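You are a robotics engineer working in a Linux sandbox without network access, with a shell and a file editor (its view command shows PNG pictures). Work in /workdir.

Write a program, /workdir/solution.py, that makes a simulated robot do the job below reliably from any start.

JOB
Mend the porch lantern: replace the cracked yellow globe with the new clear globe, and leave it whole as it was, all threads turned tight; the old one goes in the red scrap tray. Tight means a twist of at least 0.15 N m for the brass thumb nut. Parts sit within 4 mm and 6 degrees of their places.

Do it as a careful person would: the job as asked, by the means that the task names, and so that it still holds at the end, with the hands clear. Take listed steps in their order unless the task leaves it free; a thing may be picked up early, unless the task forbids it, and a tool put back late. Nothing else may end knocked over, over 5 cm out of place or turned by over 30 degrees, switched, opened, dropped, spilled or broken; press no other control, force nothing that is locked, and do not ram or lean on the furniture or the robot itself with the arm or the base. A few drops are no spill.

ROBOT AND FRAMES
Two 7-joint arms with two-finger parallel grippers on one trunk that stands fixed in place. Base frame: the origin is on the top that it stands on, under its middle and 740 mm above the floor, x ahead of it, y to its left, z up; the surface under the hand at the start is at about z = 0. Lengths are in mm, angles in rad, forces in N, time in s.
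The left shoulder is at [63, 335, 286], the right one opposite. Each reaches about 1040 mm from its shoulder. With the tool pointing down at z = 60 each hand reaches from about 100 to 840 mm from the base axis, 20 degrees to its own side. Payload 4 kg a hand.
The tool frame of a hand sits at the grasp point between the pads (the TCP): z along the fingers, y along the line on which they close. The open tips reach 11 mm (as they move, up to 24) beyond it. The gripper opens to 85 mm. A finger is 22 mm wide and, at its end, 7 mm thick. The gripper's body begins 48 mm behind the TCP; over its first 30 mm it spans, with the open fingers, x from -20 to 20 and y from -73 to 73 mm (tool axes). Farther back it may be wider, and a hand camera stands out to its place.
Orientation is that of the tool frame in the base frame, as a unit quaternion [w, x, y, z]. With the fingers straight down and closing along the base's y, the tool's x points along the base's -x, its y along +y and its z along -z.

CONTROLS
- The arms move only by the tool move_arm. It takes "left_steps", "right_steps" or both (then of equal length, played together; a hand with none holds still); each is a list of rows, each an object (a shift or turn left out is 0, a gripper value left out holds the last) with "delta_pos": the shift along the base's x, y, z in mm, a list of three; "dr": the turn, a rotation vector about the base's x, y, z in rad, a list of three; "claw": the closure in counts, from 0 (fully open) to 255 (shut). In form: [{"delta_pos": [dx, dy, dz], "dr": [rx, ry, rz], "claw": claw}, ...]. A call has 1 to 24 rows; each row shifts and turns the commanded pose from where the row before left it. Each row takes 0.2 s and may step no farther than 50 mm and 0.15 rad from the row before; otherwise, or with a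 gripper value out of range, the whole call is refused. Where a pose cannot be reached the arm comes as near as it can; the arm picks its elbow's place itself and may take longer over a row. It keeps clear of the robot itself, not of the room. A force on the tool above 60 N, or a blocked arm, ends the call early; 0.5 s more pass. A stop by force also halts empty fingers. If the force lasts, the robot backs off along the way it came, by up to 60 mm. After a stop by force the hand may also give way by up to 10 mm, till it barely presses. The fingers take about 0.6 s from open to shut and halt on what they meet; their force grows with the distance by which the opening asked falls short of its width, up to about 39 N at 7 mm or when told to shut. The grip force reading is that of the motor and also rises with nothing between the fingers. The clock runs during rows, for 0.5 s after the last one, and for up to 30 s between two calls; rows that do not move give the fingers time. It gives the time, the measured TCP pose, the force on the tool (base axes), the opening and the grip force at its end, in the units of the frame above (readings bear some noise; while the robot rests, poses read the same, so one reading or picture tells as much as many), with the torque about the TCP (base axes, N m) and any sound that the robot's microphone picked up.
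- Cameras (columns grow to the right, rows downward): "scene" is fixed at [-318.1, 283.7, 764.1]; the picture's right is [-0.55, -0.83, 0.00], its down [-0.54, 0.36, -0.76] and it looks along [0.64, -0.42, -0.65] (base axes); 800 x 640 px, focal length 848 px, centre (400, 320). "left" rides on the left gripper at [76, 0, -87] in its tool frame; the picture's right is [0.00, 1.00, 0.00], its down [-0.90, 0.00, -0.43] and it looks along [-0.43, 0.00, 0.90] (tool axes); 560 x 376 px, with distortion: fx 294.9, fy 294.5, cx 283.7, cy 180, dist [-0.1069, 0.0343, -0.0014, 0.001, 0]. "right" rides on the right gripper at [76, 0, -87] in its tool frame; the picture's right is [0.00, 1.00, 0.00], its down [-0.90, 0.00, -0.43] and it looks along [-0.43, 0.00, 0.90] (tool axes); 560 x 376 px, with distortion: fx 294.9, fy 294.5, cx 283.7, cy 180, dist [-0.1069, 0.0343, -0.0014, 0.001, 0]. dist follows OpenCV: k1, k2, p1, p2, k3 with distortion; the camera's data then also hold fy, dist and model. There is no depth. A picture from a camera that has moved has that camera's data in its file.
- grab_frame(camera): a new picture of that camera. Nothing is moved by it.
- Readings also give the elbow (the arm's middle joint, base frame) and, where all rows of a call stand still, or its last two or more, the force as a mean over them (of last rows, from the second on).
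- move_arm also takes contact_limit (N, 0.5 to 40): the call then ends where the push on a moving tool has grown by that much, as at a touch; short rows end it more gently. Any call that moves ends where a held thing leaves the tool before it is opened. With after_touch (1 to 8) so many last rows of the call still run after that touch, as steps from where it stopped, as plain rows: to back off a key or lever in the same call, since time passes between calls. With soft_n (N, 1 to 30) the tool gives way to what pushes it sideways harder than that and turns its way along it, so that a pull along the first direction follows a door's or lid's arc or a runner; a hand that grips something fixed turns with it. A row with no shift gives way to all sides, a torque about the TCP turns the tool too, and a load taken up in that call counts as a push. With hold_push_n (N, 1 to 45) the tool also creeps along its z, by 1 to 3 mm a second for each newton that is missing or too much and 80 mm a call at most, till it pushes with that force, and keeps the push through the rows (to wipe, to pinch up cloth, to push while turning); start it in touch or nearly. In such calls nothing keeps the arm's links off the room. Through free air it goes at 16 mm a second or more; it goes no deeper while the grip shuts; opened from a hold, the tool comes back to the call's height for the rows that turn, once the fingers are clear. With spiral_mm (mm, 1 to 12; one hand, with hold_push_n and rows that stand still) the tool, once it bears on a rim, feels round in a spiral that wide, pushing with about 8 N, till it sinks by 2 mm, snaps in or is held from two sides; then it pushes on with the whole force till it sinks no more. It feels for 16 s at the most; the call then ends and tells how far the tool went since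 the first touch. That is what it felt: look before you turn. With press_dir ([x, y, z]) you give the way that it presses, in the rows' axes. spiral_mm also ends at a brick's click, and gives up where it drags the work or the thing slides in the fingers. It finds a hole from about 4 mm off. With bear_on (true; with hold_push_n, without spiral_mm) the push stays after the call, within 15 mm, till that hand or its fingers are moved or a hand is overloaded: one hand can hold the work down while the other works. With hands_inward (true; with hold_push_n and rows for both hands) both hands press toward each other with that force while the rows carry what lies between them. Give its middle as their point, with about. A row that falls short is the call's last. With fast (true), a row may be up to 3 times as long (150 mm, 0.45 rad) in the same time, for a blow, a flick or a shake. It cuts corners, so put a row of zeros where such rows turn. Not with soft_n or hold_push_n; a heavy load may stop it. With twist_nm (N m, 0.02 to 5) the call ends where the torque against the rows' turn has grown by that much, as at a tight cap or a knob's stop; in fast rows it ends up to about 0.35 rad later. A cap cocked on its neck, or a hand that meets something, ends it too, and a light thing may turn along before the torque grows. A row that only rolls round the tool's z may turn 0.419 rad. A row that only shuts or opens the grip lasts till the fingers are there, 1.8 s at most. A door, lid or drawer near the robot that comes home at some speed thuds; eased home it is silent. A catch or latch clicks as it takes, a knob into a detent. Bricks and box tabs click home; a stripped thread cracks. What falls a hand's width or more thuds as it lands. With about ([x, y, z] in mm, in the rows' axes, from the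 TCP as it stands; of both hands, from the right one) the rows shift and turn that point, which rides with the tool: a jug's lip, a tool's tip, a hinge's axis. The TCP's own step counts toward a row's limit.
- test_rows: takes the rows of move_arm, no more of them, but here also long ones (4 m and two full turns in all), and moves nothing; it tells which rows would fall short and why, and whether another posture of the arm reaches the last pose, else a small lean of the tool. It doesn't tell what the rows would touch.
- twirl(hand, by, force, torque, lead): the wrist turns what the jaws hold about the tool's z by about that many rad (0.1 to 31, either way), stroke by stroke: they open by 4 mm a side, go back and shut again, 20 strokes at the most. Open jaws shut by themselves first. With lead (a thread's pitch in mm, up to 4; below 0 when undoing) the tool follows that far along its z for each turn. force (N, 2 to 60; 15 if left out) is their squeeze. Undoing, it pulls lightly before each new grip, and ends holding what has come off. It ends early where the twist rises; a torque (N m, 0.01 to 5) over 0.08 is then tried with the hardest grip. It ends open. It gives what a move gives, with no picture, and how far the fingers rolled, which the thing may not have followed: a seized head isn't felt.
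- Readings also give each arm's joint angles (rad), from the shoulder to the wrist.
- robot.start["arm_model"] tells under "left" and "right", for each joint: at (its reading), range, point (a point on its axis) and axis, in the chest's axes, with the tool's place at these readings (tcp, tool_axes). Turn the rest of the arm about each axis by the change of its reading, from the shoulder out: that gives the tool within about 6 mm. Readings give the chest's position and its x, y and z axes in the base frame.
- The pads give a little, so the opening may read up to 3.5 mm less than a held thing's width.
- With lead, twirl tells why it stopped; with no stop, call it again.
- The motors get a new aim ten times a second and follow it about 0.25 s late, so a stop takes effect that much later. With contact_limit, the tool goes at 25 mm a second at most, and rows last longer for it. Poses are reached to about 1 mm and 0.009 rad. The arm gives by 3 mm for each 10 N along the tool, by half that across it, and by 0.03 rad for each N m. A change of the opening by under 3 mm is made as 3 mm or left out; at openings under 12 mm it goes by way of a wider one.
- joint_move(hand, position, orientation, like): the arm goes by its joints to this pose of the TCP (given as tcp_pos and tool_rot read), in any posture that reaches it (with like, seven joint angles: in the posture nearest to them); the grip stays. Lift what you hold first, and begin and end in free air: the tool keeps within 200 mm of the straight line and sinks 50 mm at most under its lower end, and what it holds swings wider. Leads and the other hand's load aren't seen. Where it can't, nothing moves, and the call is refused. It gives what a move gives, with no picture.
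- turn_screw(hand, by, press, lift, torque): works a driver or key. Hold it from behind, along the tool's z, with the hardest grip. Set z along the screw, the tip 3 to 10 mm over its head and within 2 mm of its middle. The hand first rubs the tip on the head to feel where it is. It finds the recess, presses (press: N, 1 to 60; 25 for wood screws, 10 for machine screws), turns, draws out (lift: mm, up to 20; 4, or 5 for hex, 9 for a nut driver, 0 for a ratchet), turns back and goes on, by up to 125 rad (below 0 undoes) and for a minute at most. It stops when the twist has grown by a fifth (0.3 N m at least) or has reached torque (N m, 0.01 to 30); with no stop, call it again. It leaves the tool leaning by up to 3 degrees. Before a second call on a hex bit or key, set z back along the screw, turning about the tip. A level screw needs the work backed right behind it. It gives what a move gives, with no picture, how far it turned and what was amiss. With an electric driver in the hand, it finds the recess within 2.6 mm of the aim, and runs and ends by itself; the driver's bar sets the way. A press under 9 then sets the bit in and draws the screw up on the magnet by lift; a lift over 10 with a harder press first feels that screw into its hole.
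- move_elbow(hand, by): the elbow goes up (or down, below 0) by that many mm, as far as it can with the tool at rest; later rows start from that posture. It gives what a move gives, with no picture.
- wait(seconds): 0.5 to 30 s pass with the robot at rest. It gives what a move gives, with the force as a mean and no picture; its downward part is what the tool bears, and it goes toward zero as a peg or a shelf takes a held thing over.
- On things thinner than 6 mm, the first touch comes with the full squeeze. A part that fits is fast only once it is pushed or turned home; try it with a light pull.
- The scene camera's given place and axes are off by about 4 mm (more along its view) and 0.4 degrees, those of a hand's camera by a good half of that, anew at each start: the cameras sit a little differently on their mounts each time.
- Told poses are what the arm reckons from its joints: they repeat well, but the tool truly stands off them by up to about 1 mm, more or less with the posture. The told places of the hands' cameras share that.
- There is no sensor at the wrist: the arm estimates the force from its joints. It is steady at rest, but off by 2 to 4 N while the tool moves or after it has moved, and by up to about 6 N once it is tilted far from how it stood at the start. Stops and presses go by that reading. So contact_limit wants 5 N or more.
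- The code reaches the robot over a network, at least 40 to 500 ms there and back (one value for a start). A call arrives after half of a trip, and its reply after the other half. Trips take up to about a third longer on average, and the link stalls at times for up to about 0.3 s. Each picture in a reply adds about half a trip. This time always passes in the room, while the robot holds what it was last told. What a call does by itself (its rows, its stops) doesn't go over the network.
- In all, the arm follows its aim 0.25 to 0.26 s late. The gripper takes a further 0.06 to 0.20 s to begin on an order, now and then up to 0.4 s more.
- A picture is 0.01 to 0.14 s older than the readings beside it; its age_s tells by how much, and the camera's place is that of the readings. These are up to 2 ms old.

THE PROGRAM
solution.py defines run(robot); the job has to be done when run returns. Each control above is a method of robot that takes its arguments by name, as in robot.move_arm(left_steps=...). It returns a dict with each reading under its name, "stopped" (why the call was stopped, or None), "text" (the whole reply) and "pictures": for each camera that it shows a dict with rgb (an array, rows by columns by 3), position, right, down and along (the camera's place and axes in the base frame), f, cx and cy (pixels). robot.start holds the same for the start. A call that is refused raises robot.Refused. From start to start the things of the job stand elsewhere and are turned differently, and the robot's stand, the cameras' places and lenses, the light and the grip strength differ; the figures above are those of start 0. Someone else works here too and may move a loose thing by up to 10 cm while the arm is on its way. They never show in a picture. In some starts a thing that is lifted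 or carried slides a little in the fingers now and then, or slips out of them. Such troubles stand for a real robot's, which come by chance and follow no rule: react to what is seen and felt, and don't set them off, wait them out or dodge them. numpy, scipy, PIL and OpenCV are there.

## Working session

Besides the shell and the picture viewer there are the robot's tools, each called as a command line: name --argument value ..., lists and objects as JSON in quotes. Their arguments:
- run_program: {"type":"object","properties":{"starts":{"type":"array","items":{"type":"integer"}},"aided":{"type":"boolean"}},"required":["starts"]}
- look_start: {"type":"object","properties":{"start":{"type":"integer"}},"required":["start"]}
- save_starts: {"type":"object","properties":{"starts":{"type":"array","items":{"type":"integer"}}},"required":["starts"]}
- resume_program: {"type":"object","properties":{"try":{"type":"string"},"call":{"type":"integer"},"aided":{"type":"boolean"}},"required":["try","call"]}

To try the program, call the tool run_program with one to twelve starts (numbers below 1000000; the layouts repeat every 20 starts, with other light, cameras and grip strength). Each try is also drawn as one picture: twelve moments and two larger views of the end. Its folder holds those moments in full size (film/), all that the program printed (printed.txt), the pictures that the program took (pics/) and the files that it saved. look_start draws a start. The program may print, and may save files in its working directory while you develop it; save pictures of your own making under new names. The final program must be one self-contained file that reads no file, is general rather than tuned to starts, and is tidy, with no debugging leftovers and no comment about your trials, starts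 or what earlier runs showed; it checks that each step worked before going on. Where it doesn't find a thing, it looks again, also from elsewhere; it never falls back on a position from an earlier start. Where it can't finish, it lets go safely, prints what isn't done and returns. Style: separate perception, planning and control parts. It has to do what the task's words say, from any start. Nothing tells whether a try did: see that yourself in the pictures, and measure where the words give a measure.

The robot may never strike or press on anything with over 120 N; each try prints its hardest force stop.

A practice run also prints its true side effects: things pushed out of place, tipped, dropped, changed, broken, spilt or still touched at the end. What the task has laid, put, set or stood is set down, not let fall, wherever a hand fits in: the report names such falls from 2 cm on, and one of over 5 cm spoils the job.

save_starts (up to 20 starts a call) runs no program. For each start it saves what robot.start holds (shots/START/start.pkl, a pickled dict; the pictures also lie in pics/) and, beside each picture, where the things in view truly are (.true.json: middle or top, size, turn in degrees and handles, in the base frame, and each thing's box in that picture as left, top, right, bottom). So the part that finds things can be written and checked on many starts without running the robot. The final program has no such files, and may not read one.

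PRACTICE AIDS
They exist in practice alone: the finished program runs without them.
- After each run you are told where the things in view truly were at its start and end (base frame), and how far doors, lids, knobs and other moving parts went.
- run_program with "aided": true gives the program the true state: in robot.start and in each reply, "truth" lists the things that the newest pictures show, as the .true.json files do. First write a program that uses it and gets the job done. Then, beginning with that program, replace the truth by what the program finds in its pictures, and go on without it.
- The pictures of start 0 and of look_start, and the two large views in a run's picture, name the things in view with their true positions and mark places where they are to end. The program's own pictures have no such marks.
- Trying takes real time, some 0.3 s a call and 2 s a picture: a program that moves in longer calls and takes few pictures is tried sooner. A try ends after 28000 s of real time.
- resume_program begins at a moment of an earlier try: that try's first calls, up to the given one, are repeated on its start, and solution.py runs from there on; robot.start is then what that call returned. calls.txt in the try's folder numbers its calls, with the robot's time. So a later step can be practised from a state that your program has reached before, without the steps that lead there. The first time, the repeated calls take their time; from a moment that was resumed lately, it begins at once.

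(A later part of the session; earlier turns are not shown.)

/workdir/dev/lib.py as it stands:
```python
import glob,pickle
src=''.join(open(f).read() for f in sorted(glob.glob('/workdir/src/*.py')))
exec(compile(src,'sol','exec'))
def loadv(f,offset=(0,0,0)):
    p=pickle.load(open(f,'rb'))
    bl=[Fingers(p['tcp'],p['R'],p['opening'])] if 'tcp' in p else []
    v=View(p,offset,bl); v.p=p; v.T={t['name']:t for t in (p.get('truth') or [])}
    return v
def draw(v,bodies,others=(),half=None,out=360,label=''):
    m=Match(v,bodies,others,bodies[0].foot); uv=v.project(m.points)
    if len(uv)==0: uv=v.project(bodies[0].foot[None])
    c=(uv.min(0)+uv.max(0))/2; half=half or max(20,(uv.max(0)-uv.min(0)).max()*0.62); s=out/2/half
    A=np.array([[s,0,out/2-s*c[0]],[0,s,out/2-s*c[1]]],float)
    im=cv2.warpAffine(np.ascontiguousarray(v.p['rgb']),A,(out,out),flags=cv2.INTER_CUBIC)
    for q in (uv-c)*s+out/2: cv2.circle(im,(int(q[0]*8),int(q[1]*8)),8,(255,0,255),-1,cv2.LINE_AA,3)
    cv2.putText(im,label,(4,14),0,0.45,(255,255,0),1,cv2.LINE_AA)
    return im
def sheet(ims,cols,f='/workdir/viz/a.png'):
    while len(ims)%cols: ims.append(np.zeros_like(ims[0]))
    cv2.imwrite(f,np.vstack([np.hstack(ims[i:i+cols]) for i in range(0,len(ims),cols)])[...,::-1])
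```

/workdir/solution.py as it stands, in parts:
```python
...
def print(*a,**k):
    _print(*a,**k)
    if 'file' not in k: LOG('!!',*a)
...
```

```bash
cd /workdir && cat src/60_job.py
```

```text
class Job:
    """The steps of the job, each with its checks."""

    STROKE = 5.4            # one turn of the wrist, centred on the arm's bearing
    PUSH = 12.0             # presses the lantern on the table so that it does not turn along
    TORQUE = 0.3            # twice what counts as tight
    # The foot's height from which a part has to be exactly over the rod, and how high over its
    # seat it may seem to stop when it is home.
    THREADING = {NEW_GLOBE: (88, 4.5), REFLECTOR: (178, 4.5), HOOD: (166, 4.5), NUT: (186, 7.7)}

    def __init__(self, robot):
        self.link = Link(robot)
        self.arms = [Arm(self.link, hand, robot.start["arm_model"][hand]) for hand in ("left", "right")]
        self.world = World(np.array([(0, 0), *(arm.shoulder[:2] for arm in self.arms)]))
        self.arm = None         # the arm at work
        self.hold = None
        self.fitted = set()     # the parts that have been put back and checked
        self.regrips = 0        # how often the nut has been taken anew
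        self.misses = 0         # how often in a row the fingers have missed
        self.shunned = None     # an arm that did not get to the part at hand

    # ---- Getting about ----

    def held(self):
        return [self.hold.placed(self.arm.tcp, self.arm.axes)] if self.hold else []

    def use(self, arm):
        if arm is not self.arm:
            self.rest()
            self.arm = arm

    def rest(self):
        if self.arm and math.dist(self.arm.tcp, self.arm.rest_place) > 10:
            self.arm.climb()
            self.arm.rest()

    def travel(self, point, heading, lean=0.0):
        """Go to above a point, high enough to pass over everything on the way."""
        arm = self.arm
        goal, axes = overhead(arm, point, heading, lean)
        for other in self.arms:
            nearness = min(math.dist(other.rest_place[:2], (goal - back * axes[:, 2])[:2])
                           for back in (0, arm.wrist))
            if other is not arm and nearness < 240:
                other.make_way()
        arm.climb()
        if math.dist(goal, arm.aim) > 40 or np.abs(axes - arm.aim_axes).max() > 0.1:
            arm.jump(goal, axes)

    def go_over(self, stances):
        """Travel to above the first of the stances that the arm can go down into."""
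        tried = []
        for stance in stances:
            turns = [abs(wrap(s.heading - stance.heading)) for s in tried if s.lean == stance.lean]
            if len(tried) < 6 and min(turns, default=math.pi) > 0.4:
                tried.append(stance)
                with contextlib.suppress(OutOfReach):
                    self.travel(stance.tcp, stance.heading, stance.lean)
                    if self.arm.can_reach(stance.tcp, stance.axes):
                        return stance
        raise OutOfReach(f"the {self.arm.hand} hand has no room there")

    # ---- Finding things ----

    def overview(self):
        """Views of the whole table, from both hands at rest and from the scene camera."""
        self.rest()
        for arm in self.arms:
            arm.rest()
        scene = self.link.call("grab_frame", camera="scene")["pictures"]["scene"]
        return [View(scene)] + [arm.look() for arm in self.arms]

    def outlooks(self):
        """Ever new sets of views: the overview first, then from above one place after another."""
        yield self.overview()
        for y in (-150, 150, -400, 400):
            if not self.hold:
                self.use(min(self.arms, key=lambda arm: abs(arm.shoulder[1] - y)))
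            views = []
            for roll in (-0.8, 0.8):
                self.travel(np.array([330, y, 0]), self.arm.bearing((330, y)) + roll)
                views.append(self.arm.look())
            yield views

    def find(self, *shapes):
        """Make sure that the places of these things are known."""
        outlooks = self.outlooks()
        while missing := [shape for shape in shapes if not self.world.knows(shape)]:
            views = next(outlooks, None)
            if views is None:
                raise Missing(f"the {missing[0].name} is nowhere to be seen")
            for shape in missing:
                if not self.world.knows(shape):
                    self.world.discover(views, shape)

    def survey(self):
        views = self.overview()
        for view in views + [View(self.link.robot.start["pictures"][arm.hand]) for arm in self.arms]:
            self.world.room.add(view)
        for shape in (BASE, TRAY, NEW_GLOBE):
            self.world.discover(views, shape)
        self.find(BASE, TRAY, NEW_GLOBE)

    def still_there(self, shape, reach, view=None, keep_rest=False):
        """Look at a thing anew. Tells whether it is within reach of where it was, and rests alike."""
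        before, view = self.world.body(shape), view or self.arm.look()
        for body in self.held():
            view.blot_out(body)
        if not self.world.track(view, shape, reach, keep_rest):
            return False
        now = self.world.body(shape)
        alike = before.axis @ now.axis
        return (math.dist(before.middle, now.middle) < 1.5 * reach
                and (abs(alike) if shape.hollow else alike) > 0.95)

    def approach(self, shape, plan, opening=None):
        """Come over a thing, looking twice on the way down, since it may have been moved.

        The plan gives the stances for the work there, from where the thing is thought to be.
        """
        arm, seen_near = self.arm, False
        for _ in range(5):
            self.find(shape)
            self.use(arm)
            place = self.world.body(shape).middle
            heading = next((s.heading for s in plan() if not s.lean), arm.bearing(place))
            self.travel(place, heading)
            if not self.still_there(shape, 22):
                seen_near = False
                continue
            stance = self.go_over(plan())
            hover = LANTERN_HOVER if self.world.group(shape)[0] is BASE else stance.tcp[2] + 65
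            hover += 55 * (shape is TRAY)
            arm.move(np.array([*stance.tcp[:2], hover]), stance.axes, opening=opening)
            # A leaning hand sees less well how a part rests, so it overrules no earlier look.
            if self.still_there(shape, 7, keep_rest=seen_near and abs(stance.lean) > 0.1):
                return stance
            seen_near = self.world.knows(shape)
        raise Trouble(f"the {shape.name} does not stay where it is seen")

    def over_lantern(self, roll):
        """The stance just above the rod, with the wrist at this roll."""
        place = self.world.body(BASE).foot + LANTERN_HOVER * UP
        return [Stance(place, self.arm.bearing(place) + roll)]

    def calibrate(self):
        """Find how the hand's camera sits, from two opposite looks at the lantern."""
        arm, world, sightings = self.arm, self.world, []
        self.approach(BASE, lambda: self.over_lantern(math.pi - self.STROKE / 2), 60)
        group = world.group(BASE)
        for second in (False, True):
            if second:
                arm.jump(arm.aim, pointing(arm.heading - math.pi))
            view = arm.look()
            found, rating = fit(view, [world.body(shape) for shape in group],
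                                shifts(*np.diag([11, 11, 7])), world.bodies(group))
            if rating < World.SURE:
                raise Trouble("the lantern is not clear in the picture")
            sightings.append((found[0].foot, view.axes))
        xy, offset = camera_error(sightings)
        if np.linalg.norm(offset) > 10:
            raise Trouble("two looks at the lantern do not agree")
        world.put(standing(BASE, xy))
        arm.camera_offset, arm.calibrated = offset, True

    # ---- Taking and putting ----

    def shut(self, part, grip, rows=()):
        self.arm.play([*rows, self.arm.claw(grip.squeeze)])
        self.misses = 0 if self.arm.holds(grip) else self.misses + 1
        if self.misses:
            raise Trouble(f"the fingers did not close on the {part.name}")

    def reach_for(self, part, roll=None):
        """Bring the open fingers down round a part and close them; on the rod, at this roll.

        Tells how much higher than thought the part is.
        """
        arm, world = self.arm, self.world

        def plan():
            if roll is not None:
                return self.over_lantern(roll)
            return grasps(world, arm, part, self.STROKE / 2 if part is NUT else 0.0)

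        stance = self.approach(part, plan, grip_for(world.body(part)).opening)
        body = world.body(part)
        if body.quarters == 1:
            # Go by the axis as it is now seen; the pads then turn it along the hand's heading.
            stance.heading += np.clip(wrap(2 * (body.yaw - stance.heading)) / 2, -0.15, 0.15)
            world.put(resting(part, body.middle, 1, stance.heading))
        stance, grip = grasp(body, stance.heading, stance.lean), grip_for(body)
        top = max(body.middle[2] * 2 - body.bottom, BASE.height * (part in world.mounted))
        arm.move(np.array([*stance.tcp[:2], top + 32]), stance.axes, opening=grip.opening)
        higher = 0.0
        if arm.lower(stance.tcp[2]) and (early := arm.tcp[2] - stance.tcp[2]) > 2.5:
            # A part with a brim may have fallen on something; it is taken where the tips meet it.
            if part not in world.fallen & {HOOD, REFLECTOR} or early > 28:
                world.bumps.append((stance.tcp, stance.heading))
                raise Trouble(f"the fingers met something beside the {part.name}")
            arm.rise(arm.tcp[2] + 6)
            higher = early + 6
        arm.centre(stance.tcp[:2], 0.8)
        self.shut(part, grip)
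        return higher

    def take_hold(self, part, higher=0.0):
        body = self.world.body(part).shifted(higher * UP)
        self.hold = Hold(body, grip_for(body), self.arm.tcp, self.arm.axes)
        self.world.remove(part)

    def pick(self, part):
        on_lantern = part in self.world.mounted
        if part is NUT and on_lantern:
            self.unscrew()
        else:
            self.take_hold(part, self.reach_for(part))
        self.arm.rise(self.hold.grip.height + (OVER_ROD if on_lantern else 30), stride=12)
        self.check_hold()

    def check_hold(self):
        if not self.arm.holds(self.hold.grip):
            raise Trouble(f"the {self.hold.shape.name} has left the fingers")

    def look_at_hold(self):
        """Look how the part sits in the fingers. Gives the view and whether the part has slid."""
        self.check_hold()
        view = self.arm.look()
        return view, self.hold.follow(view, self.arm.tcp, self.arm.axes)

    def let_go(self, hover):
        grip, self.hold = self.hold.grip, None
        self.arm.set_opening(grip.opening)
        self.arm.rise(self.arm.tcp[2] + 12, stride=6)
        self.arm.rise(hover)

    def set_down(self, point):
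        """From above it, rest the held part on this point and see that it stays there."""
        arm, part = self.arm, self.hold.shape
        self.look_at_hold()
        lean, quarters = nearest_upright(self.hold)
        tcp, axes = self.hold.tool_pose(point, arm.heading, lean)
        arm.move(tcp + (45 if point[2] else 25) * UP, axes)
        for _ in range(2):
            touched = arm.lower(tcp[2] - 14)
            self.check_hold()
            if arm.tcp[2] < tcp[2] + 2.5:
                break
        if not touched or arm.tcp[2] > tcp[2] + 14:
            raise Trouble(f"the {part.name} did not meet the surface where it should")
        self.world.put(resting(part, point, quarters, arm.heading))
        self.let_go(tcp[2] + 65)
        if abs(lean) > ASLANT:
            self.world.fallen.add(part)
        elif not self.world.track(arm.look(), part, 12):
            raise Trouble(f"the {part.name} is not seen where it was put")

    def park(self):
        """Set the held part down on a free place, as near to upright as can be."""
        for spot, stances in parkings(self.world, self.arm, self.hold):
            try:
                self.go_over(stance for stance in stances if stance.cost < stances[0].cost + 5)
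            except OutOfReach:
                continue
            return self.set_down(spot)
        raise Trouble("there is no free place on the table")

    def scrap(self):
        def floor():
            return self.world.body(TRAY).foot + TRAY_FLOOR * UP

        self.approach(TRAY, lambda: placings(self.world, self.arm, self.hold, floor(), TRAY))
        self.set_down(floor())

    def aim_at_rod(self, heading):
        """Hover with the held part over the rod, and see how both stand."""
        arm, part = self.arm, self.hold.shape
        aside = pointing(heading)[:, 0] * (-40 if part is HOOD else 0)
        for _ in range(4):
            arm.move(*self.hold.tool_pose(self.world.body(BASE).foot + OVER_ROD * UP + aside, heading))
            view, slid = self.look_at_hold()
            if slid and part is NUT and self.regrips < 2:
                self.regrips += 1
                raise Trouble("the nut has slid in the fingers")
            if self.still_there(BASE, 7, view):
                arm.move(*self.hold.tool_pose(self.world.body(BASE).foot + (OVER_ROD - 6) * UP, heading))
                return
            if not self.world.knows(BASE):
                break
        raise Trouble("the lantern is not where it was")

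    def mount(self):
        """Slide the held part down over the rod till it is home."""
        arm, world, part = self.arm, self.world, self.hold.shape
        narrow, play = self.THREADING[part]
        self.find(BASE)
        if part is NUT:
            stances = self.over_lantern(self.STROKE / 2)
        else:
            stances = placings(world, arm, self.hold, world.body(BASE).foot + SEAT[part] * UP, BASE)
        heading = self.go_over(stances).heading
        for _ in range(2 if part is NUT else 3):
            self.aim_at_rod(heading)
            tcp, _ = self.hold.tool_pose(world.body(BASE).foot + SEAT[part] * UP, heading)
            if not arm.lower(tcp[2] - SEAT[part] + narrow):
                arm.centre(tcp[:2])
            touched = arm.lower(tcp[2] - 5)
            for _ in range(2):
                self.check_hold()
                if touched and arm.tcp[2] > tcp[2] + play:
                    arm.feel_for_hole()
            self.check_hold()
            if touched and arm.tcp[2] < tcp[2] + play:
                break
            arm.rise(tcp[2] - SEAT[part] + OVER_ROD, stride=12)
        else:
            raise Trouble(f"the {part.name} does not go over the rod")
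        if part is NUT:
            self.hold = None
            world.mount(NUT, THREAD_START - SEAT[NUT])
            return self.screw_on()
        world.mount(part)
        self.let_go(LANTERN_HOVER)
        self.check_fitted(part)

    def check_fitted(self, part):
        view = self.arm.look()
        if not (self.still_there(BASE, 7, view) and self.world.shows(view, part)):
            raise Trouble(f"the {part.name} is not seen on its seat")
        self.fitted.add(part)

    # ---- The thread ----

    def regrip_nut(self, roll):
        """Open a little, roll the wrist back to this angle from the bearing and take the nut anew."""
        arm, grip = self.arm, GRIPS[NUT]
        tcp = self.world.body(NUT).foot + grip.height * UP
        rows = arm.rows_to(tcp + 1.5 * UP) + arm.rows_round(roll - arm.roll)
        if arm.play([arm.claw(grip.width + 10), *rows]):
            raise Trouble("the hand met something beside the nut")
        self.shut(NUT, grip, arm.rows_to(tcp))

    def turn_nut(self, angle, torque=None, stride=0.41):
        turned, stopped = self.arm.screw(angle, self.PUSH, torque, stride)
        rise = self.world.rise + math.copysign(turned, angle) / math.tau * THREAD_PITCH
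        self.world.rise = float(np.clip(rise, 0, THREAD_START - SEAT[NUT]))
        return turned, stopped

    def unscrew(self):
        """Turn the nut off its thread and end holding it."""
        self.reach_for(NUT, -self.STROKE / 2)
        to_go = (THREAD_START - SEAT[NUT] - self.world.rise) / THREAD_PITCH * math.tau
        if to_go < 1 and self.nut_comes_off():
            return
        for _ in range(14):
            to_go -= self.turn_nut(self.STROKE)[0]
            if to_go < -3.5 and self.nut_comes_off():
                return
            self.regrip_nut(-self.STROKE / 2)
        raise Trouble("the nut does not come off")

    def nut_comes_off(self):
        """Lift the nut a little and see whether the lantern stays behind."""
        arm, hood = self.arm, self.world.body(HOOD)
        low, rise = arm.tcp[2], self.world.rise
        self.take_hold(NUT)
        arm.rise(low + 9, stride=4)
        self.check_hold()
        spans = shifts([4, 0, 0], [0, 4, 0], [0, 0, 6])
        (seen,), _ = fit(arm.look(), [hood.shifted(4 * UP)], spans, self.held())
        if seen.foot[2] < hood.foot[2] + 4:
            return True
        arm.lower(low)
        self.hold = None
        self.world.mount(NUT, rise)
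        return False

    def screw_on(self):
        """Run the nut, held on the rod, down its thread and turn it tight."""
        for _ in range(16):
            stopped = self.turn_nut(-self.STROKE, self.TORQUE)[1]
            if stopped and all(self.nut_resists(roll) for roll in (1.0, -0.4)):
                if self.world.rise < 2:
                    break
                # It binds too early, so it sits askew: back it off and begin anew.
                self.regrip_nut(-self.STROKE / 2)
                self.turn_nut(self.STROKE)
            self.regrip_nut(self.STROKE / 2)
        else:
            raise Trouble("the nut does not come tight")
        self.world.rise = 0.0
        self.arm.set_opening(GRIPS[NUT].opening)
        self.arm.rise(LANTERN_HOVER, stride=15)
        self.check_fitted(NUT)

    def nut_resists(self, roll):
        """Whether the nut takes the full torque once more, slowly and in a fresh grip at this roll."""
        self.regrip_nut(roll)
        return self.turn_nut(-0.6, self.TORQUE, stride=0.04)[1]

    # ---- The order of things ----

    def is_done(self, part, goal):
        if goal is BASE:
            return part in self.fitted
        return part in self.world.loose and self.world.in_tray(part) == (goal is TRAY)

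    def work_point(self, part, goal):
        """About where the TCP has to go to bring a part to the tray or to the lantern."""
        height = GRIPS[part].height + (0 if goal is TRAY else SEAT[part])
        return self.world.body(goal or BASE).foot + height * UP

    def handiest_arm(self, part, goal):
        body = self.world.body(part)

        def cost(arm):
            stances = grasps(self.world, arm, part, 0.0)
            if not stances:
                return math.inf
            taking = min(strain(arm, body.middle + 20 * UP), 500) + 10 * stances[0].cost
            bringing = strain(arm, self.work_point(part, goal))
            return max(taking, bringing) + 120 * (arm is not self.arm) + 1000 * (arm is self.shunned)

        costs = [cost(arm) for arm in self.arms]
        if math.isinf(min(costs)):
            self.world.rule_out(self.world.group(part)[0])
            raise Trouble(f"no hand gets at the {part.name}")
        return self.arms[np.argmin(costs)]

    def attempt(self, part, goal):
        """One try at bringing a part to the lantern, to the tray or, with no goal, aside."""
        self.find(BASE, goal or BASE, BASE if self.hold else part)
        if not self.hold:
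            if self.is_done(part, goal):
                return None
            self.use(self.handiest_arm(part, goal))
            if not self.arm.calibrated:
                self.calibrate()
            if part is NUT and goal is BASE and part in self.world.mounted:
                self.reach_for(NUT, self.STROKE / 2)
                return self.screw_on()
            self.pick(part)
        # A part that is held aslant, or by an arm that falls short of the goal, is parked first.
        aslant = abs(self.hold.lean) > (0.1 if part is NUT else ASLANT)
        if goal is None or aslant or strain(self.arm, self.work_point(part, goal)) >= 1000:
            return self.park()
        return self.mount() if goal is BASE else self.scrap()

    def recover(self, part):
        """Get the hand free after a step has failed, and see what has become of the part."""
        arm, world = self.arm or self.arms[0], self.world
        self.use(arm)
        world.fallen.add(part)
        if self.hold and arm.holds(self.hold.grip):
            arm.rise(OVER_ROD + self.hold.grip.height, stride=12)
            self.park()
            return
        lost, self.hold = self.hold, None
        at_rod = world.knows(BASE) and math.dist(arm.tcp[:2], world.body(BASE).foot[:2]) < 60
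        arm.set_opening(max(arm.opening, GRIPS[part].opening))
        arm.rise(min(arm.tcp[2] + 40, CLEAR_HEIGHT), stride=12)
        arm.climb()
        if self.misses > 1:
            self.misses = 0
            world.rule_out(part)
            return
        if at_rod and part in world.mounted and part is not NUT:
            world.remove(part)
        if world.knows(BASE) and not world.knows(part) and (at_rod or not lost):
            self.travel(world.body(BASE).foot, arm.bearing(world.body(BASE).foot))
            arm.move(world.body(BASE).foot + (LANTERN_HOVER + 15) * UP)
            world.discover_on_rod(arm.look(), part)

    def bring(self, part, goal):
        self.misses, self.shunned, patience = 0, None, 12
        while patience > 0:
            patience -= 1
            try:
                self.attempt(part, goal)
            except Trouble as trouble:
                print(f"Trying again: {trouble}.")
                if isinstance(trouble, Missing):
                    patience -= 3
                if isinstance(trouble, OutOfReach) and not self.hold:
                    self.misses, self.shunned = self.misses + 1, self.arm
                try:
                    self.recover(part)
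                except Trouble as further:
                    print(f"Also, {further}.")
            if self.is_done(part, goal):
                return
        raise Trouble(f"the {part.name} could not be brought to its place")

    def stand_down(self):
        """Set down whatever is still held and take the hands away."""
        steps = [lambda: self.hold and self.recover(self.hold.shape), self.rest]
        for step in steps + [arm.rest for arm in self.arms]:
            try:
                step()
            except Trouble as trouble:
                print(f"While standing down, {trouble}.")


STEPS = [
    ("undo the thumb nut", NUT, None),
    ("take off the hood", HOOD, None),
    ("take off the reflector", REFLECTOR, None),
    ("put the cracked globe in the scrap tray", OLD_GLOBE, TRAY),
    ("put on the clear globe", NEW_GLOBE, BASE),
    ("put the reflector back", REFLECTOR, BASE),
    ("put the hood back", HOOD, BASE),
    ("screw the thumb nut tight", NUT, BASE),
]


def run(robot):
    job, steps = Job(robot), list(STEPS)
    try:
        job.survey()
        while steps:
            job.bring(*steps[0][1:])
            steps.pop(0)
        print("The lantern is mended.")
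    except Trouble as trouble:
        print(f"Stopped: {trouble}. Not done: {'; '.join(step[0] for step in steps)}.")
    finally:
        job.stand_down()
```

```bash
cd /workdir && cat src/*.py > solution.py && python3 dev/chk.py | grep -v "unused local"; python3 -c "import ast,sys; ast.parse(open('solution.py').read()); print('ok')"; grep -n "LOG\|truth\|open(" solution.py; rm -rf src_v5; cp -r src src_v5; wc -l solution.py
```

```text
1690 lines
ok
1689 solution.py
```

run_program --starts '[112,113,114,115,116,117,118,119,120,121,122,123]' --aided false

```text
start 112: the program ran to its end; ended at 588 s after 262 calls; force stops 0; side effects: none; picture: runs/022_start112/film.png
truly, at the start (base frame, mm): lantern base middle [328.0, -169.0, 91.0], turned -85.0 degrees; clear globe middle [158.0, -1.0, 38.0], turned 47.0 degrees; lantern hood middle [328.0, -166.0, 161.0], turned -85.0 degrees; brass thumb nut middle [328.0, -166.0, 184.0], turned -85.0 degrees; cracked yellow globe middle [328.0, -166.0, 110.0], turned -85.0 degrees; scrap top [290.0, 105.0, 4.0], turned -90.0 degrees; lantern leaflet middle [595.0, -64.0, 133.0], turned -97.0 degrees; red scrap tray middle [290.0, 105.0, 15.0], turned -90.0 degrees
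truly, at the end (base frame, mm): lantern base middle [328.0, -170.0, 91.0], turned -86.0 degrees; clear globe middle [327.0, -166.0, 110.0], turned 17.0 degrees; lantern hood middle [327.0, -166.0, 160.0], turned 172.0 degrees; brass thumb nut middle [328.0, -167.0, 184.0], turned -171.0 degrees; cracked yellow globe middle [289.0, 106.0, 42.0], turned -97.0 degrees; scrap top [290.0, 105.0, 4.0], turned -90.0 degrees
The lantern is mended.

start 113: the program ran to its end; ended at 695 s after 271 calls; force stops 0; side effects: none; picture: runs/022_start113/film.png
truly, at the start (base frame, mm): lantern base middle [184.0, -35.0, 91.0], turned -48.0 degrees; clear globe middle [348.0, -81.0, 38.0], turned -133.0 degrees; lantern hood middle [182.0, -33.0, 161.0], turned -48.0 degrees; brass thumb nut middle [182.0, -33.0, 184.0], turned -48.0 degrees; cracked yellow globe middle [182.0, -33.0, 110.0], turned -48.0 degrees; scrap top [290.0, 205.0, 4.0], turned -90.0 degrees; lantern leaflet middle [547.0, -78.0, 133.0], turned -88.0 degrees; red scrap tray middle [290.0, 205.0, 15.0], turned -90.0 degrees
truly, at the end (base frame, mm): lantern base middle [185.0, -35.0, 91.0], turned -48.0 degrees; clear globe middle [184.0, -32.0, 110.0], turned 169.0 degrees; lantern hood middle [183.0, -32.0, 160.0], turned -102.0 degrees; brass thumb nut middle [183.0, -33.0, 184.0], turned 170.0 degrees; cracked yellow globe middle [291.0, 205.0, 42.0], turned -36.0 degrees; scrap top [290.0, 205.0, 4.0], turned -90.0 degrees
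The lantern is mended.

start 114: the program ran to its end; ended at 633 s after 275 calls; force stops 0; side effects: none; picture: runs/022_start114/film.png
truly, at the start (base frame, mm): lantern base middle [143.0, -5.0, 91.0], turned -87.0 degrees; clear globe middle [319.0, -53.0, 38.0], turned 82.0 degrees; lantern hood middle [142.0, -2.0, 161.0], turned -87.0 degrees; brass thumb nut middle [142.0, -2.0, 184.0], turned -87.0 degrees; scrap top [190.0, 205.0, 4.0], turned -90.0 degrees; lantern leaflet middle [484.0, 94.0, 133.0], turned -86.0 degrees; red scrap tray middle [190.0, 205.0, 15.0], turned -90.0 degrees
truly, at the end (base frame, mm): lantern base middle [143.0, -1.0, 91.0], turned -85.0 degrees; clear globe middle [143.0, 2.0, 110.0], turned 126.0 degrees; lantern hood middle [142.0, 2.0, 160.0], turned -128.0 degrees; brass thumb nut middle [142.0, 2.0, 184.0], turned -151.0 degrees; cracked yellow globe middle [190.0, 206.0, 42.0], turned -56.0 degrees; scrap top [190.0, 205.0, 4.0], turned -90.0 degrees
Trying again: the fingers did not close on the reflector.
The lantern is mended.

start 115: the program ran to its end; ended at 630 s after 288 calls; force stops 0; side effects: none; picture: runs/022_start115/film.png
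truly, at the start (base frame, mm): lantern base middle [219.0, -9.0, 91.0], turned -81.0 degrees; clear globe middle [211.0, -146.0, 38.0], turned -86.0 degrees; lantern hood middle [219.0, -6.0, 161.0], turned -81.0 degrees; brass thumb nut middle [219.0, -6.0, 184.0], turned -81.0 degrees; scrap top [290.0, 155.0, 4.0], turned -90.0 degrees; lantern leaflet middle [588.0, -70.0, 133.0], turned -72.0 degrees; red scrap tray middle [290.0, 155.0, 15.0], turned -90.0 degrees
truly, at the end (base frame, mm): lantern base middle [219.0, -9.0, 91.0], turned -81.0 degrees; clear globe middle [218.0, -6.0, 110.0], turned -48.0 degrees; lantern hood middle [219.0, -6.0, 160.0], turned -114.0 degrees; brass thumb nut middle [218.0, -6.0, 184.0], turned -143.0 degrees; cracked yellow globe middle [291.0, 155.0, 42.0], turned -25.0 degrees; scrap top [290.0, 155.0, 4.0], turned -90.0 degrees
Trying again: the fingers did not close on the clear globe.
The lantern is mended.

start 116: the program ran to its end; ended at 709 s after 272 calls; force stops 0; side effects: none; picture: runs/022_start116/film.png
truly, at the start (base frame, mm): lantern base middle [188.0, -128.0, 91.0], turned -87.0 degrees; clear globe middle [182.0, -267.0, 38.0], turned -169.0 degrees; lantern hood middle [188.0, -125.0, 161.0], turned -87.0 degrees; brass thumb nut middle [188.0, -125.0, 184.0], turned -87.0 degrees; cracked yellow globe middle [188.0, -125.0, 110.0], turned -87.0 degrees; scrap top [190.0, 55.0, 4.0], turned -90.0 degrees; lantern leaflet middle [441.0, -17.0, 133.0], turned -76.0 degrees
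truly, at the end (base frame, mm): lantern base middle [189.0, -130.0, 91.0], turned -87.0 degrees; clear globe middle [188.0, -128.0, 110.0], turned -140.0 degrees; lantern hood middle [188.0, -128.0, 161.0], turned -70.0 degrees; brass thumb nut middle [189.0, -127.0, 184.0], turned 153.0 degrees; cracked yellow globe middle [191.0, 55.0, 42.0], turned -105.0 degrees; scrap top [190.0, 55.0, 4.0], turned -90.0 degrees
The lantern is mended.

start 117: the program ran to its end; ended at 665 s after 281 calls; force stops 0; side effects: none; picture: runs/022_start117/film.png
truly, at the start (base frame, mm): lantern base middle [234.0, 26.0, 91.0], turned -101.0 degrees; clear globe middle [88.0, -193.0, 38.0], turned -59.0 degrees; lantern hood middle [235.0, 29.0, 161.0], turned -101.0 degrees; brass thumb nut middle [235.0, 29.0, 184.0], turned -101.0 degrees; cracked yellow globe middle [235.0, 29.0, 110.0], turned -101.0 degrees; scrap top [240.0, 205.0, 4.0], turned -90.0 degrees; lantern leaflet middle [422.0, 177.0, 133.0], turned -89.0 degrees; red scrap tray middle [240.0, 205.0, 15.0], turned -90.0 degrees
truly, at the end (base frame, mm): lantern base middle [233.0, 28.0, 91.0], turned -100.0 degrees; clear globe middle [233.0, 31.0, 110.0], turned -160.0 degrees; lantern hood middle [233.0, 31.0, 160.0], turned 146.0 degrees; brass thumb nut middle [234.0, 31.0, 184.0], turned -166.0 degrees; cracked yellow globe middle [238.0, 206.0, 42.0], turned 78.0 degrees; scrap top [240.0, 205.0, 4.0], turned -90.0 degrees
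Trying again: the fingers did not close on the hood.
The lantern is mended.

start 118: the program ran to its end; ended at 660 s after 284 calls; force stops 0; side effects: none; picture: runs/022_start118/film.png
truly, at the start (base frame, mm): lantern base middle [277.0, -30.0, 91.0], turned -117.0 degrees; clear globe middle [320.0, -162.0, 38.0], turned 88.0 degrees; lantern hood middle [278.0, -28.0, 161.0], turned -117.0 degrees; brass thumb nut middle [278.0, -28.0, 184.0], turned -117.0 degrees; cracked yellow globe middle [278.0, -28.0, 110.0], turned -117.0 degrees; scrap top [240.0, 205.0, 4.0], turned -90.0 degrees; lantern leaflet middle [534.0, 81.0, 133.0], turned -77.0 degrees; red scrap tray middle [240.0, 205.0, 15.0], turned -90.0 degrees
truly, at the end (base frame, mm): lantern base middle [278.0, -30.0, 91.0], turned -117.0 degrees; clear globe middle [279.0, -28.0, 110.0], turned 107.0 degrees; lantern hood middle [279.0, -27.0, 160.0], turned -104.0 degrees; brass thumb nut middle [280.0, -28.0, 184.0], turned 154.0 degrees; cracked yellow globe middle [241.0, 205.0, 42.0], turned -113.0 degrees
The lantern is mended.

start 119: the program ran to its end; ended at 636 s after 256 calls; force stops 0; side effects: none; picture: runs/022_start119/film.png
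truly, at the start (base frame, mm): lantern base middle [154.0, -14.0, 91.0], turned -100.0 degrees; clear globe middle [324.0, -85.0, 38.0], turned 60.0 degrees; lantern hood middle [155.0, -11.0, 161.0], turned -100.0 degrees; brass thumb nut middle [155.0, -11.0, 184.0], turned -100.0 degrees; scrap top [290.0, 155.0, 4.0], turned -90.0 degrees; lantern leaflet middle [500.0, -129.0, 133.0], turned -88.0 degrees; red scrap tray middle [290.0, 155.0, 15.0], turned -90.0 degrees
truly, at the end (base frame, mm): lantern base middle [155.0, -15.0, 91.0], turned -101.0 degrees; clear globe middle [156.0, -12.0, 110.0], turned 113.0 degrees; lantern hood middle [156.0, -11.0, 160.0], turned -145.0 degrees; brass thumb nut middle [155.0, -12.0, 184.0], turned -174.0 degrees; cracked yellow globe middle [291.0, 155.0, 42.0], turned 9.0 degrees; scrap top [290.0, 155.0, 4.0], turned -90.0 degrees
The lantern is mended.

start 120: the program ran to its end; ended at 637 s after 272 calls; force stops 0; side effects: none; picture: runs/022_start120/film.png
truly, at the start (base frame, mm): lantern base middle [292.0, -40.0, 91.0], turned -109.0 degrees; clear globe middle [248.0, -177.0, 38.0], turned 119.0 degrees; lantern hood middle [293.0, -38.0, 161.0], turned -109.0 degrees; brass thumb nut middle [293.0, -38.0, 184.0], turned -109.0 degrees; cracked yellow globe middle [293.0, -38.0, 110.0], turned -109.0 degrees; scrap top [290.0, 155.0, 4.0], turned -90.0 degrees; red scrap tray middle [290.0, 155.0, 15.0], turned -90.0 degrees; lantern leaflet middle [545.0, -125.0, 133.0], turned -73.0 degrees
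truly, at the end (base frame, mm): lantern base middle [291.0, -39.0, 91.0], turned -109.0 degrees; clear globe middle [292.0, -36.0, 110.0], turned 89.0 degrees; lantern hood middle [292.0, -36.0, 160.0], turned -112.0 degrees; brass thumb nut middle [292.0, -36.0, 184.0], turned -173.0 degrees; cracked yellow globe middle [289.0, 153.0, 42.0], turned -82.0 degrees; scrap top [290.0, 155.0, 4.0], turned -90.0 degrees
The lantern is mended.

start 121: the program ran to its end; ended at 631 s after 292 calls; force stops 0; side effects: none; picture: runs/022_start121/film.png
truly, at the start (base frame, mm): lantern base middle [189.0, -52.0, 91.0], turned -74.0 degrees; clear globe middle [312.0, 24.0, 38.0], turned 178.0 degrees; lantern hood middle [188.0, -49.0, 161.0], turned -74.0 degrees; brass thumb nut middle [188.0, -49.0, 184.0], turned -74.0 degrees; cracked yellow globe middle [188.0, -49.0, 110.0], turned -74.0 degrees; scrap top [290.0, 155.0, 4.0], turned -90.0 degrees; lantern leaflet middle [564.0, 45.0, 133.0], turned -96.0 degrees; red scrap tray middle [290.0, 155.0, 15.0], turned -90.0 degrees
truly, at the end (base frame, mm): lantern base middle [188.0, -53.0, 91.0], turned -73.0 degrees; clear globe middle [187.0, -50.0, 110.0], turned 114.0 degrees; lantern hood middle [187.0, -50.0, 160.0], turned -6.0 degrees; brass thumb nut middle [188.0, -50.0, 184.0], turned -141.0 degrees; cracked yellow globe middle [289.0, 156.0, 42.0], turned 104.0 degrees
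Trying again: the fingers met something beside the hood.
The lantern is mended.

start 122: the program ran to its end; ended at 702 s after 286 calls; force stops 0; side effects: none; picture: runs/022_start122/film.png
truly, at the start (base frame, mm): lantern base middle [259.0, -42.0, 91.0], turned -116.0 degrees; clear globe middle [193.0, -197.0, 38.0], turned 62.0 degrees; lantern hood middle [260.0, -39.0, 161.0], turned -116.0 degrees; brass thumb nut middle [260.0, -39.0, 184.0], turned -116.0 degrees; cracked yellow globe middle [260.0, -39.0, 110.0], turned -116.0 degrees; scrap top [290.0, 155.0, 4.0], turned -90.0 degrees; lantern leaflet middle [592.0, 4.0, 133.0], turned -88.0 degrees; red scrap tray middle [290.0, 155.0, 15.0], turned -90.0 degrees
truly, at the end (base frame, mm): lantern base middle [259.0, -41.0, 91.0], turned -117.0 degrees; clear globe middle [260.0, -38.0, 110.0], turned 76.0 degrees; lantern hood middle [260.0, -39.0, 160.0], turned -133.0 degrees; brass thumb nut middle [261.0, -38.0, 184.0], turned -151.0 degrees; cracked yellow globe middle [290.0, 155.0, 42.0], turned -121.0 degrees; scrap top [290.0, 155.0, 4.0], turned -90.0 degrees
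The lantern is mended.

start 123: the program ran to its end; ended at 675 s after 287 calls; force stops 0; side effects: none; picture: runs/022_start123/film.png
truly, at the start (base frame, mm): lantern base middle [261.0, -42.0, 91.0], turned 94.0 degrees; clear globe middle [128.0, 125.0, 38.0], turned 21.0 degrees; lantern hood middle [261.0, -45.0, 161.0], turned 94.0 degrees; brass thumb nut middle [261.0, -45.0, 184.0], turned 94.0 degrees; cracked yellow globe middle [261.0, -45.0, 110.0], turned 94.0 degrees; scrap top [68.0, -140.0, 4.0], turned 97.0 degrees
truly, at the end (base frame, mm): lantern base middle [262.0, -44.0, 91.0], turned 96.0 degrees; clear globe middle [262.0, -47.0, 110.0], turned -21.0 degrees; lantern hood middle [261.0, -47.0, 160.0], turned 129.0 degrees; brass thumb nut middle [262.0, -47.0, 184.0], turned 54.0 degrees; cracked yellow globe middle [68.0, -137.0, 42.0], turned 40.0 degrees; scrap top [68.0, -140.0, 4.0], turned 97.0 degrees
Trying again: the right hand was stopped (stopped in row 3 (right hand): the held thing left the tool; the commanded pose is now the measured one).
The lantern is mended.
```

```bash
cd /workdir && ls runs/022_start112 runs/022_start112/film | head -40; head -c 1500 runs/022_start112/calls.txt; echo; tail -n 16 runs/022_start112/calls.txt | cut -c1-400; cat dev/pv.py; cat dev/t26.py | head -30
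```

```text
runs/022_start112:
calls.txt
film
film.png
pics
printed.txt
solution.py

runs/022_start112/film:
00_0s.png
01_38s.png
02_67s.png
03_99s.png
04_131s.png
05_163s.png
06_213s.png
07_251s.png
08_317s.png
09_400s.png
10_490s.png
11_588s.png
1 9.9 s joint_move
2 19.5 s joint_move
3 19.6 s grab_frame
4 19.8 s grab_frame
5 20.0 s grab_frame
6 38.2 s joint_move
7 38.3 s grab_frame
8 38.8 s test_rows
9 40.2 s move_arm
10 40.3 s grab_frame
11 40.8 s grab_frame
12 50.9 s joint_move
13 51.0 s grab_frame
14 51.5 s test_rows
15 52.7 s move_arm
16 52.8 s grab_frame
17 53.3 s test_rows
18 54.6 s move_arm
19 54.7 s grab_frame
20 55.9 s move_arm
21 57.6 s move_arm
22 58.8 s move_arm
23 67.4 s move_arm
24 73.0 s move_arm
25 74.2 s move_arm
26 82.8 s move_arm
27 88.6 s move_arm
28 90.3 s move_arm
29 98.9 s move_arm
30 105.1 s move_arm
31 106.5 s move_arm
32 115.1 s move_arm
33 121.0 s move_arm
34 122.2 s move_arm
35 130.8 s move_arm
36 136.6 s move_arm
37 138.0 s move_arm
38 146.8 s move_arm
39 152.8 s move_arm
40 154.1 s move_arm
41 162.7 s move_arm
42 168.5 s move_arm
43 169.7 s move_arm
44 178.3 s move_arm
45 179.7 s move_arm
46 179.8 s grab_frame
47 181.1 s move_arm
48 184.7 s test_rows
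49 185.9 s move_arm
50 189.7 s joint_move
51 189.8 s test_rows
52 189.9 s grab_frame
53 192.3 s move_arm
54 194.3 s move_arm
55 195.3 s move_arm
56 196.6 s move_arm
57 197.6 s move_arm
58 197.7 s grab_frame
59 198.4 s test_rows
60 200.3 s move_arm
61 213.3 s joint_move
62 213.4 s grab_frame
63 214.0 s test_rows
64 215.2 s move_arm
65 215.3 s grab_frame
66 216.5 s move_arm
67 218.3 s move_arm
68 220.1 s move_arm
69 221.7 s move_arm
70 225.9 s test_rows
71 227.1 s move_arm
72 231.6 s joint_move
73 231.7 s test_rows
74 231.8 s grab_frame
75 234
247 556.2 s move_arm
248 562.1 s move_arm
249 563.6 s move_arm
250 565.6 s move_arm
251 567.6 s move_arm
252 568.8 s move_arm
253 572.3 s move_arm
254 574.5 s move_arm
255 575.7 s move_arm
256 578.6 s move_arm
257 580.0 s move_arm
258 581.5 s move_arm
259 581.6 s grab_frame
260 583.1 s test_rows
261 584.3 s move_arm
262 587.9 s joint_move
import sys; exec(open('/workdir/dev/lib.py').read())
ims=[]
for a in sys.argv[2:]:
    d,n=a.split(':'); f=glob.glob('/workdir/runs/%s/p%03d.pkl'%(d.replace('/','_start'),int(n)))[0]
    im=pickle.load(open(f,'rb'))['rgb']; im=cv2.resize(im,(560,376),interpolation=cv2.INTER_AREA) if im.shape[0]!=376 else im.copy()
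    cv2.putText(im,a,(4,14),0,0.5,(255,255,0),1,cv2.LINE_AA); ims.append(im)
sheet(ims,int(sys.argv[1]))
exec(open('/workdir/dev/lib.py').read())
import json
from PIL import Image
def lp(d,n):
    f=glob.glob('/workdir/runs/%s/pics/%03d_*.json'%(d,n))[0]; p=json.load(open(f)); p['rgb']=np.array(Image.open(f[:-4]+'png').convert('RGB')); return p
if __name__=='__main__':
    p=lp('018_start104',134); print({k:v for k,v in p.items() if k!='rgb'})
    ims=[cv2.resize(lp('018_start104',n)['rgb'],(560,376)) for n in (127,134,139,141)]; sheet(ims,2)
```

View /workdir/runs/022_start123/film.png

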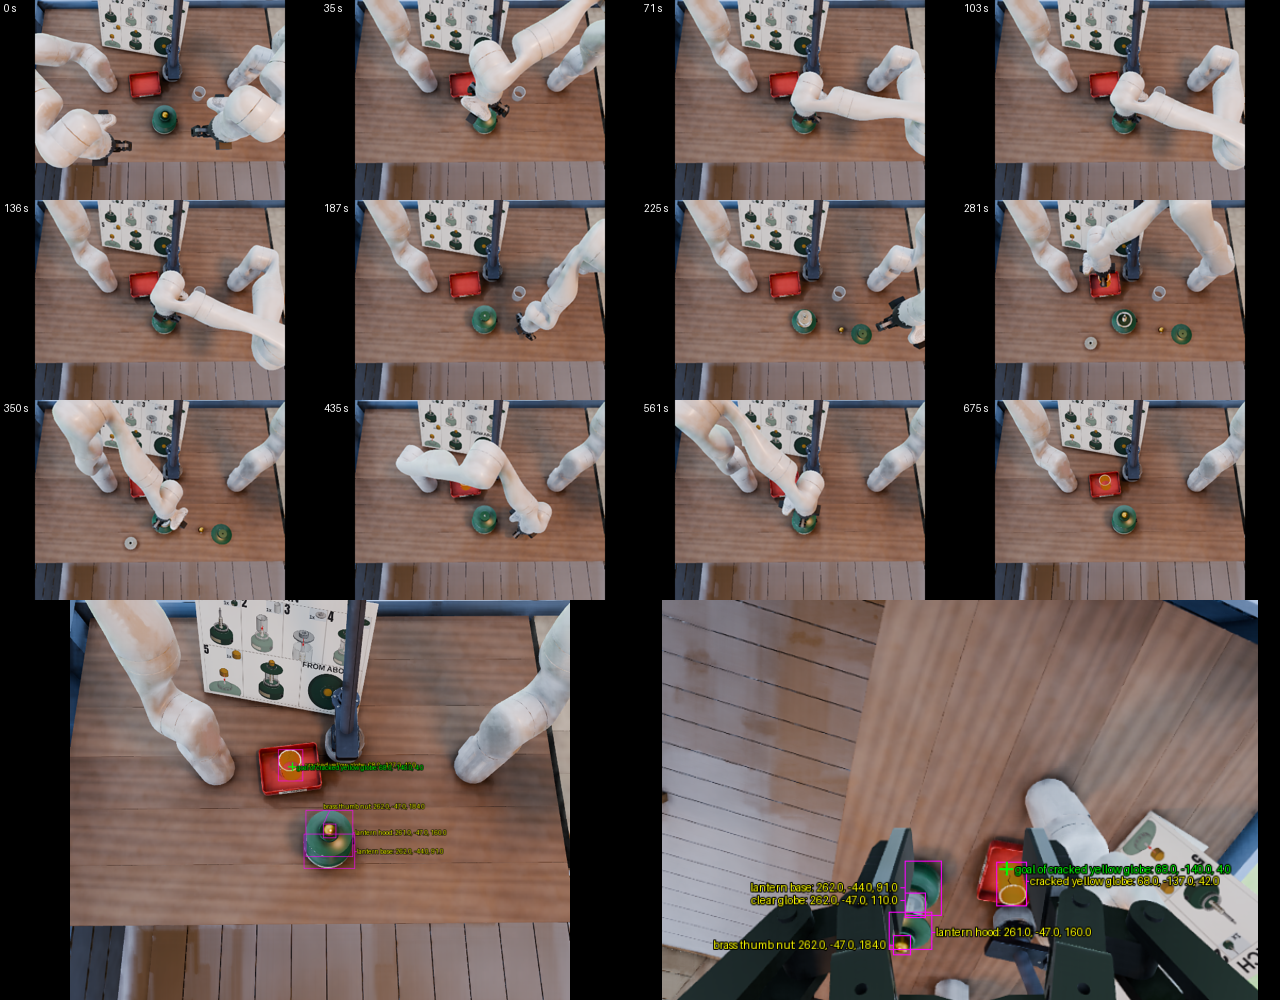

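```bash
cd /workdir && cat dev/lib.py | head -40; python3 - <<'E'
import glob, cv2, numpy as np
ims=[]
for s in range(112,124):
    im=cv2.imread(f'runs/022_start{s}/film.png')
    c=im[600:1000,70:570].copy()
    f=sorted(glob.glob(f'runs/022_start{s}/film/*.png'))[-1]
    c=cv2.imread(f); print(s,f,c.shape)
    c=cv2.resize(c,(480,384),interpolation=cv2.INTER_AREA)
    cv2.putText(c,str(s),(4,18),0,0.7,(0,255,255),2); ims.append(c)
cv2.imwrite('/tmp/ends.png',np.vstack([np.hstack(ims[i:i+4]) for i in (0,4,8)]))
E
for s in 114 115 117 121 123; do echo == $s; cat runs/022_start$s/printed.txt; ls runs/022_start$s/pics | grep png | tr '\n' ' '; done
```

```text
import glob,pickle
src=''.join(open(f).read() for f in sorted(glob.glob('/workdir/src/*.py')))
exec(compile(src,'sol','exec'))
def loadv(f,offset=(0,0,0)):
    p=pickle.load(open(f,'rb'))
    bl=[Fingers(p['tcp'],p['R'],p['opening'])] if 'tcp' in p else []
    v=View(p,offset,bl); v.p=p; v.T={t['name']:t for t in (p.get('truth') or [])}
    return v
def draw(v,bodies,others=(),half=None,out=360,label=''):
    m=Match(v,bodies,others,bodies[0].foot); uv=v.project(m.points)
    if len(uv)==0: uv=v.project(bodies[0].foot[None])
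    c=(uv.min(0)+uv.max(0))/2; half=half or max(20,(uv.max(0)-uv.min(0)).max()*0.62); s=out/2/half
    A=np.array([[s,0,out/2-s*c[0]],[0,s,out/2-s*c[1]]],float)
    im=cv2.warpAffine(np.ascontiguousarray(v.p['rgb']),A,(out,out),flags=cv2.INTER_CUBIC)
    for q in (uv-c)*s+out/2: cv2.circle(im,(int(q[0]*8),int(q[1]*8)),8,(255,0,255),-1,cv2.LINE_AA,3)
    cv2.putText(im,label,(4,14),0,0.45,(255,255,0),1,cv2.LINE_AA)
    return im
def sheet(ims,cols,f='/workdir/viz/a.png'):
    while len(ims)%cols: ims.append(np.zeros_like(ims[0]))
    cv2.imwrite(f,np.vstack([np.hstack(ims[i:i+cols]) for i in range(0,len(ims),cols)])[...,::-1])
112 runs/022_start112/film/11_588s.png (400, 640, 3)
113 runs/022_start113/film/11_695s.png (400, 640, 3)
114 runs/022_start114/film/11_633s.png (400, 640, 3)
115 runs/022_start115/film/11_630s.png (400, 640, 3)
116 runs/022_start116/film/11_709s.png (400, 640, 3)
117 runs/022_start117/film/11_665s.png (400, 640, 3)
118 runs/022_start118/film/11_660s.png (400, 640, 3)
119 runs/022_start119/film/11_636s.png (400, 640, 3)
120 runs/022_start120/film/11_637s.png (400, 640, 3)
121 runs/022_start121/film/11_631s.png (400, 640, 3)
122 runs/022_start122/film/11_702s.png (400, 640, 3)
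123 runs/022_start123/film/11_675s.png (400, 640, 3)
== 114
Trying again: the fingers did not close on the reflector.
The lantern is mended.
000_left.png 000_right.png 000_scene.png 005_scene.png 006_left.png 007_right.png 010_right.png 013_right.png 014_right.png 017_right.png 020_right.png 023_right.png 064_right.png 071_right.png 077_right.png 083_right.png 086_right.png 096_right.png 103_right.png 107_right.png 111_right.png 122_right.png 128_right.png 133_right.png 136_right.png 145_right.png 149_right.png 150_right.png 156_right.png 161_right.png 165_right.png 176_right.png 183_right.png 188_right.png 192_right.png 201_right.png 203_right.png 207_right.png 219_right.png 227_right.png 232_right.png 235_right.png 245_right.png 253_right.png 257_right.png 260_right.png 272_right.png 312_right.png == 115
Trying again: the fingers did not close on the clear globe.
The lantern is mended.
000_left.png 000_right.png 000_scene.png 005_scene.png 006_left.png 007_right.png 010_left.png 013_left.png 014_left.png 017_left.png 020_left.png 023_left.png 064_left.png 070_left.png 077_left.png 082_left.png 085_left.png 095_left.png 102_left.png 106_left.png 109_left.png 119_left.png 126_left.png 130_left.png 135_left.png 143_left.png 148_left.png 149_left.png 155_left.png 160_left.png 163_left.png 171_left.png 174_left.png 177_left.png 187_left.png 195_left.png 199_left.png 203_left.png 216_left.png 224_left.png 228_left.png 231_left.png 242_left.png 249_left.png 255_right.png 258_right.png 259_right.png 261_right.png 266_right.png 269_right.png 279_right.png 324_right.png == 117
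Trying again: the fingers did not close on the hood.
The lantern is mended.
000_left.png 000_right.png 000_scene.png 005_scene.png 006_left.png 007_right.png 010_right.png 013_right.png 014_right.png 017_right.png 020_right.png 023_right.png 064_right.png 070_right.png 077_right.png 082_right.png 085_right.png 095_right.png 101_right.png 106_right.png 109_right.png 119_right.png 126_right.png 130_right.png 133_right.png 142_right.png 147_right.png 148_right.png 154_right.png 160_left.png 163_left.png 164_left.png 167_left.png 171_left.png 175_left.png 185_left.png 193_left.png 199_right.png 202_right.png 212_right.png 220_right.png 224_right.png 227_right.png 236_right.png 238_right.png 241_right.png 252_right.png 259_right.png 264_right.png 267_right.png 278_right.png 317_right.png == 121
Trying again: the fingers met something beside the hood.
The lantern is mended.
000_left.png 000_right.png 000_scene.png 005_scene.png 006_left.png 007_right.png 010_left.png 013_left.png 014_left.png 017_left.png 020_left.png 023_left.png 064_left.png 070_left.png 077_left.png 082_left.png 085_left.png 095_left.png 102_left.png 106_left.png 109_left.png 119_left.png 126_left.png 130_left.png 134_left.png 142_left.png 147_left.png 148_left.png 154_left.png 159_left.png 163_left.png 173_left.png 184_left.png 190_right.png 193_right.png 194_right.png 196_right.png 201_right.png 205_right.png 216_right.png 225_right.png 231_left.png 234_left.png 243_left.png 245_left.png 248_left.png 258_left.png 266_left.png 270_left.png 273_left.png 284_left.png 329_left.png == 123
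Trying again: the right hand was stopped (stopped in row 3 (right hand): the held thing left the tool; the commanded pose is now the measured one).
The lantern is mended.
000_left.png 000_right.png 000_scene.png 005_scene.png 006_left.png 007_right.png 010_left.png 013_left.png 014_left.png 017_left.png 020_left.png 023_left.png 064_left.png 070_left.png 077_left.png 082_left.png 085_left.png 095_left.png 101_left.png 106_left.png 110_left.png 120_left.png 128_left.png 132_left.png 135_left.png 144_left.png 147_left.png 148_left.png 155_left.png 161_right.png 164_right.png 165_right.png 168_right.png 172_right.png 176_right.png 187_right.png 195_right.png 199_right.png 202_right.png 213_right.png 220_right.png 224_right.png 228_right.png 238_right.png 246_right.png 250_right.png 253_right.png 264_scene.png 265_left.png 266_right.png 269_right.png 272_right.png 283_right.png 324_right.png 
```

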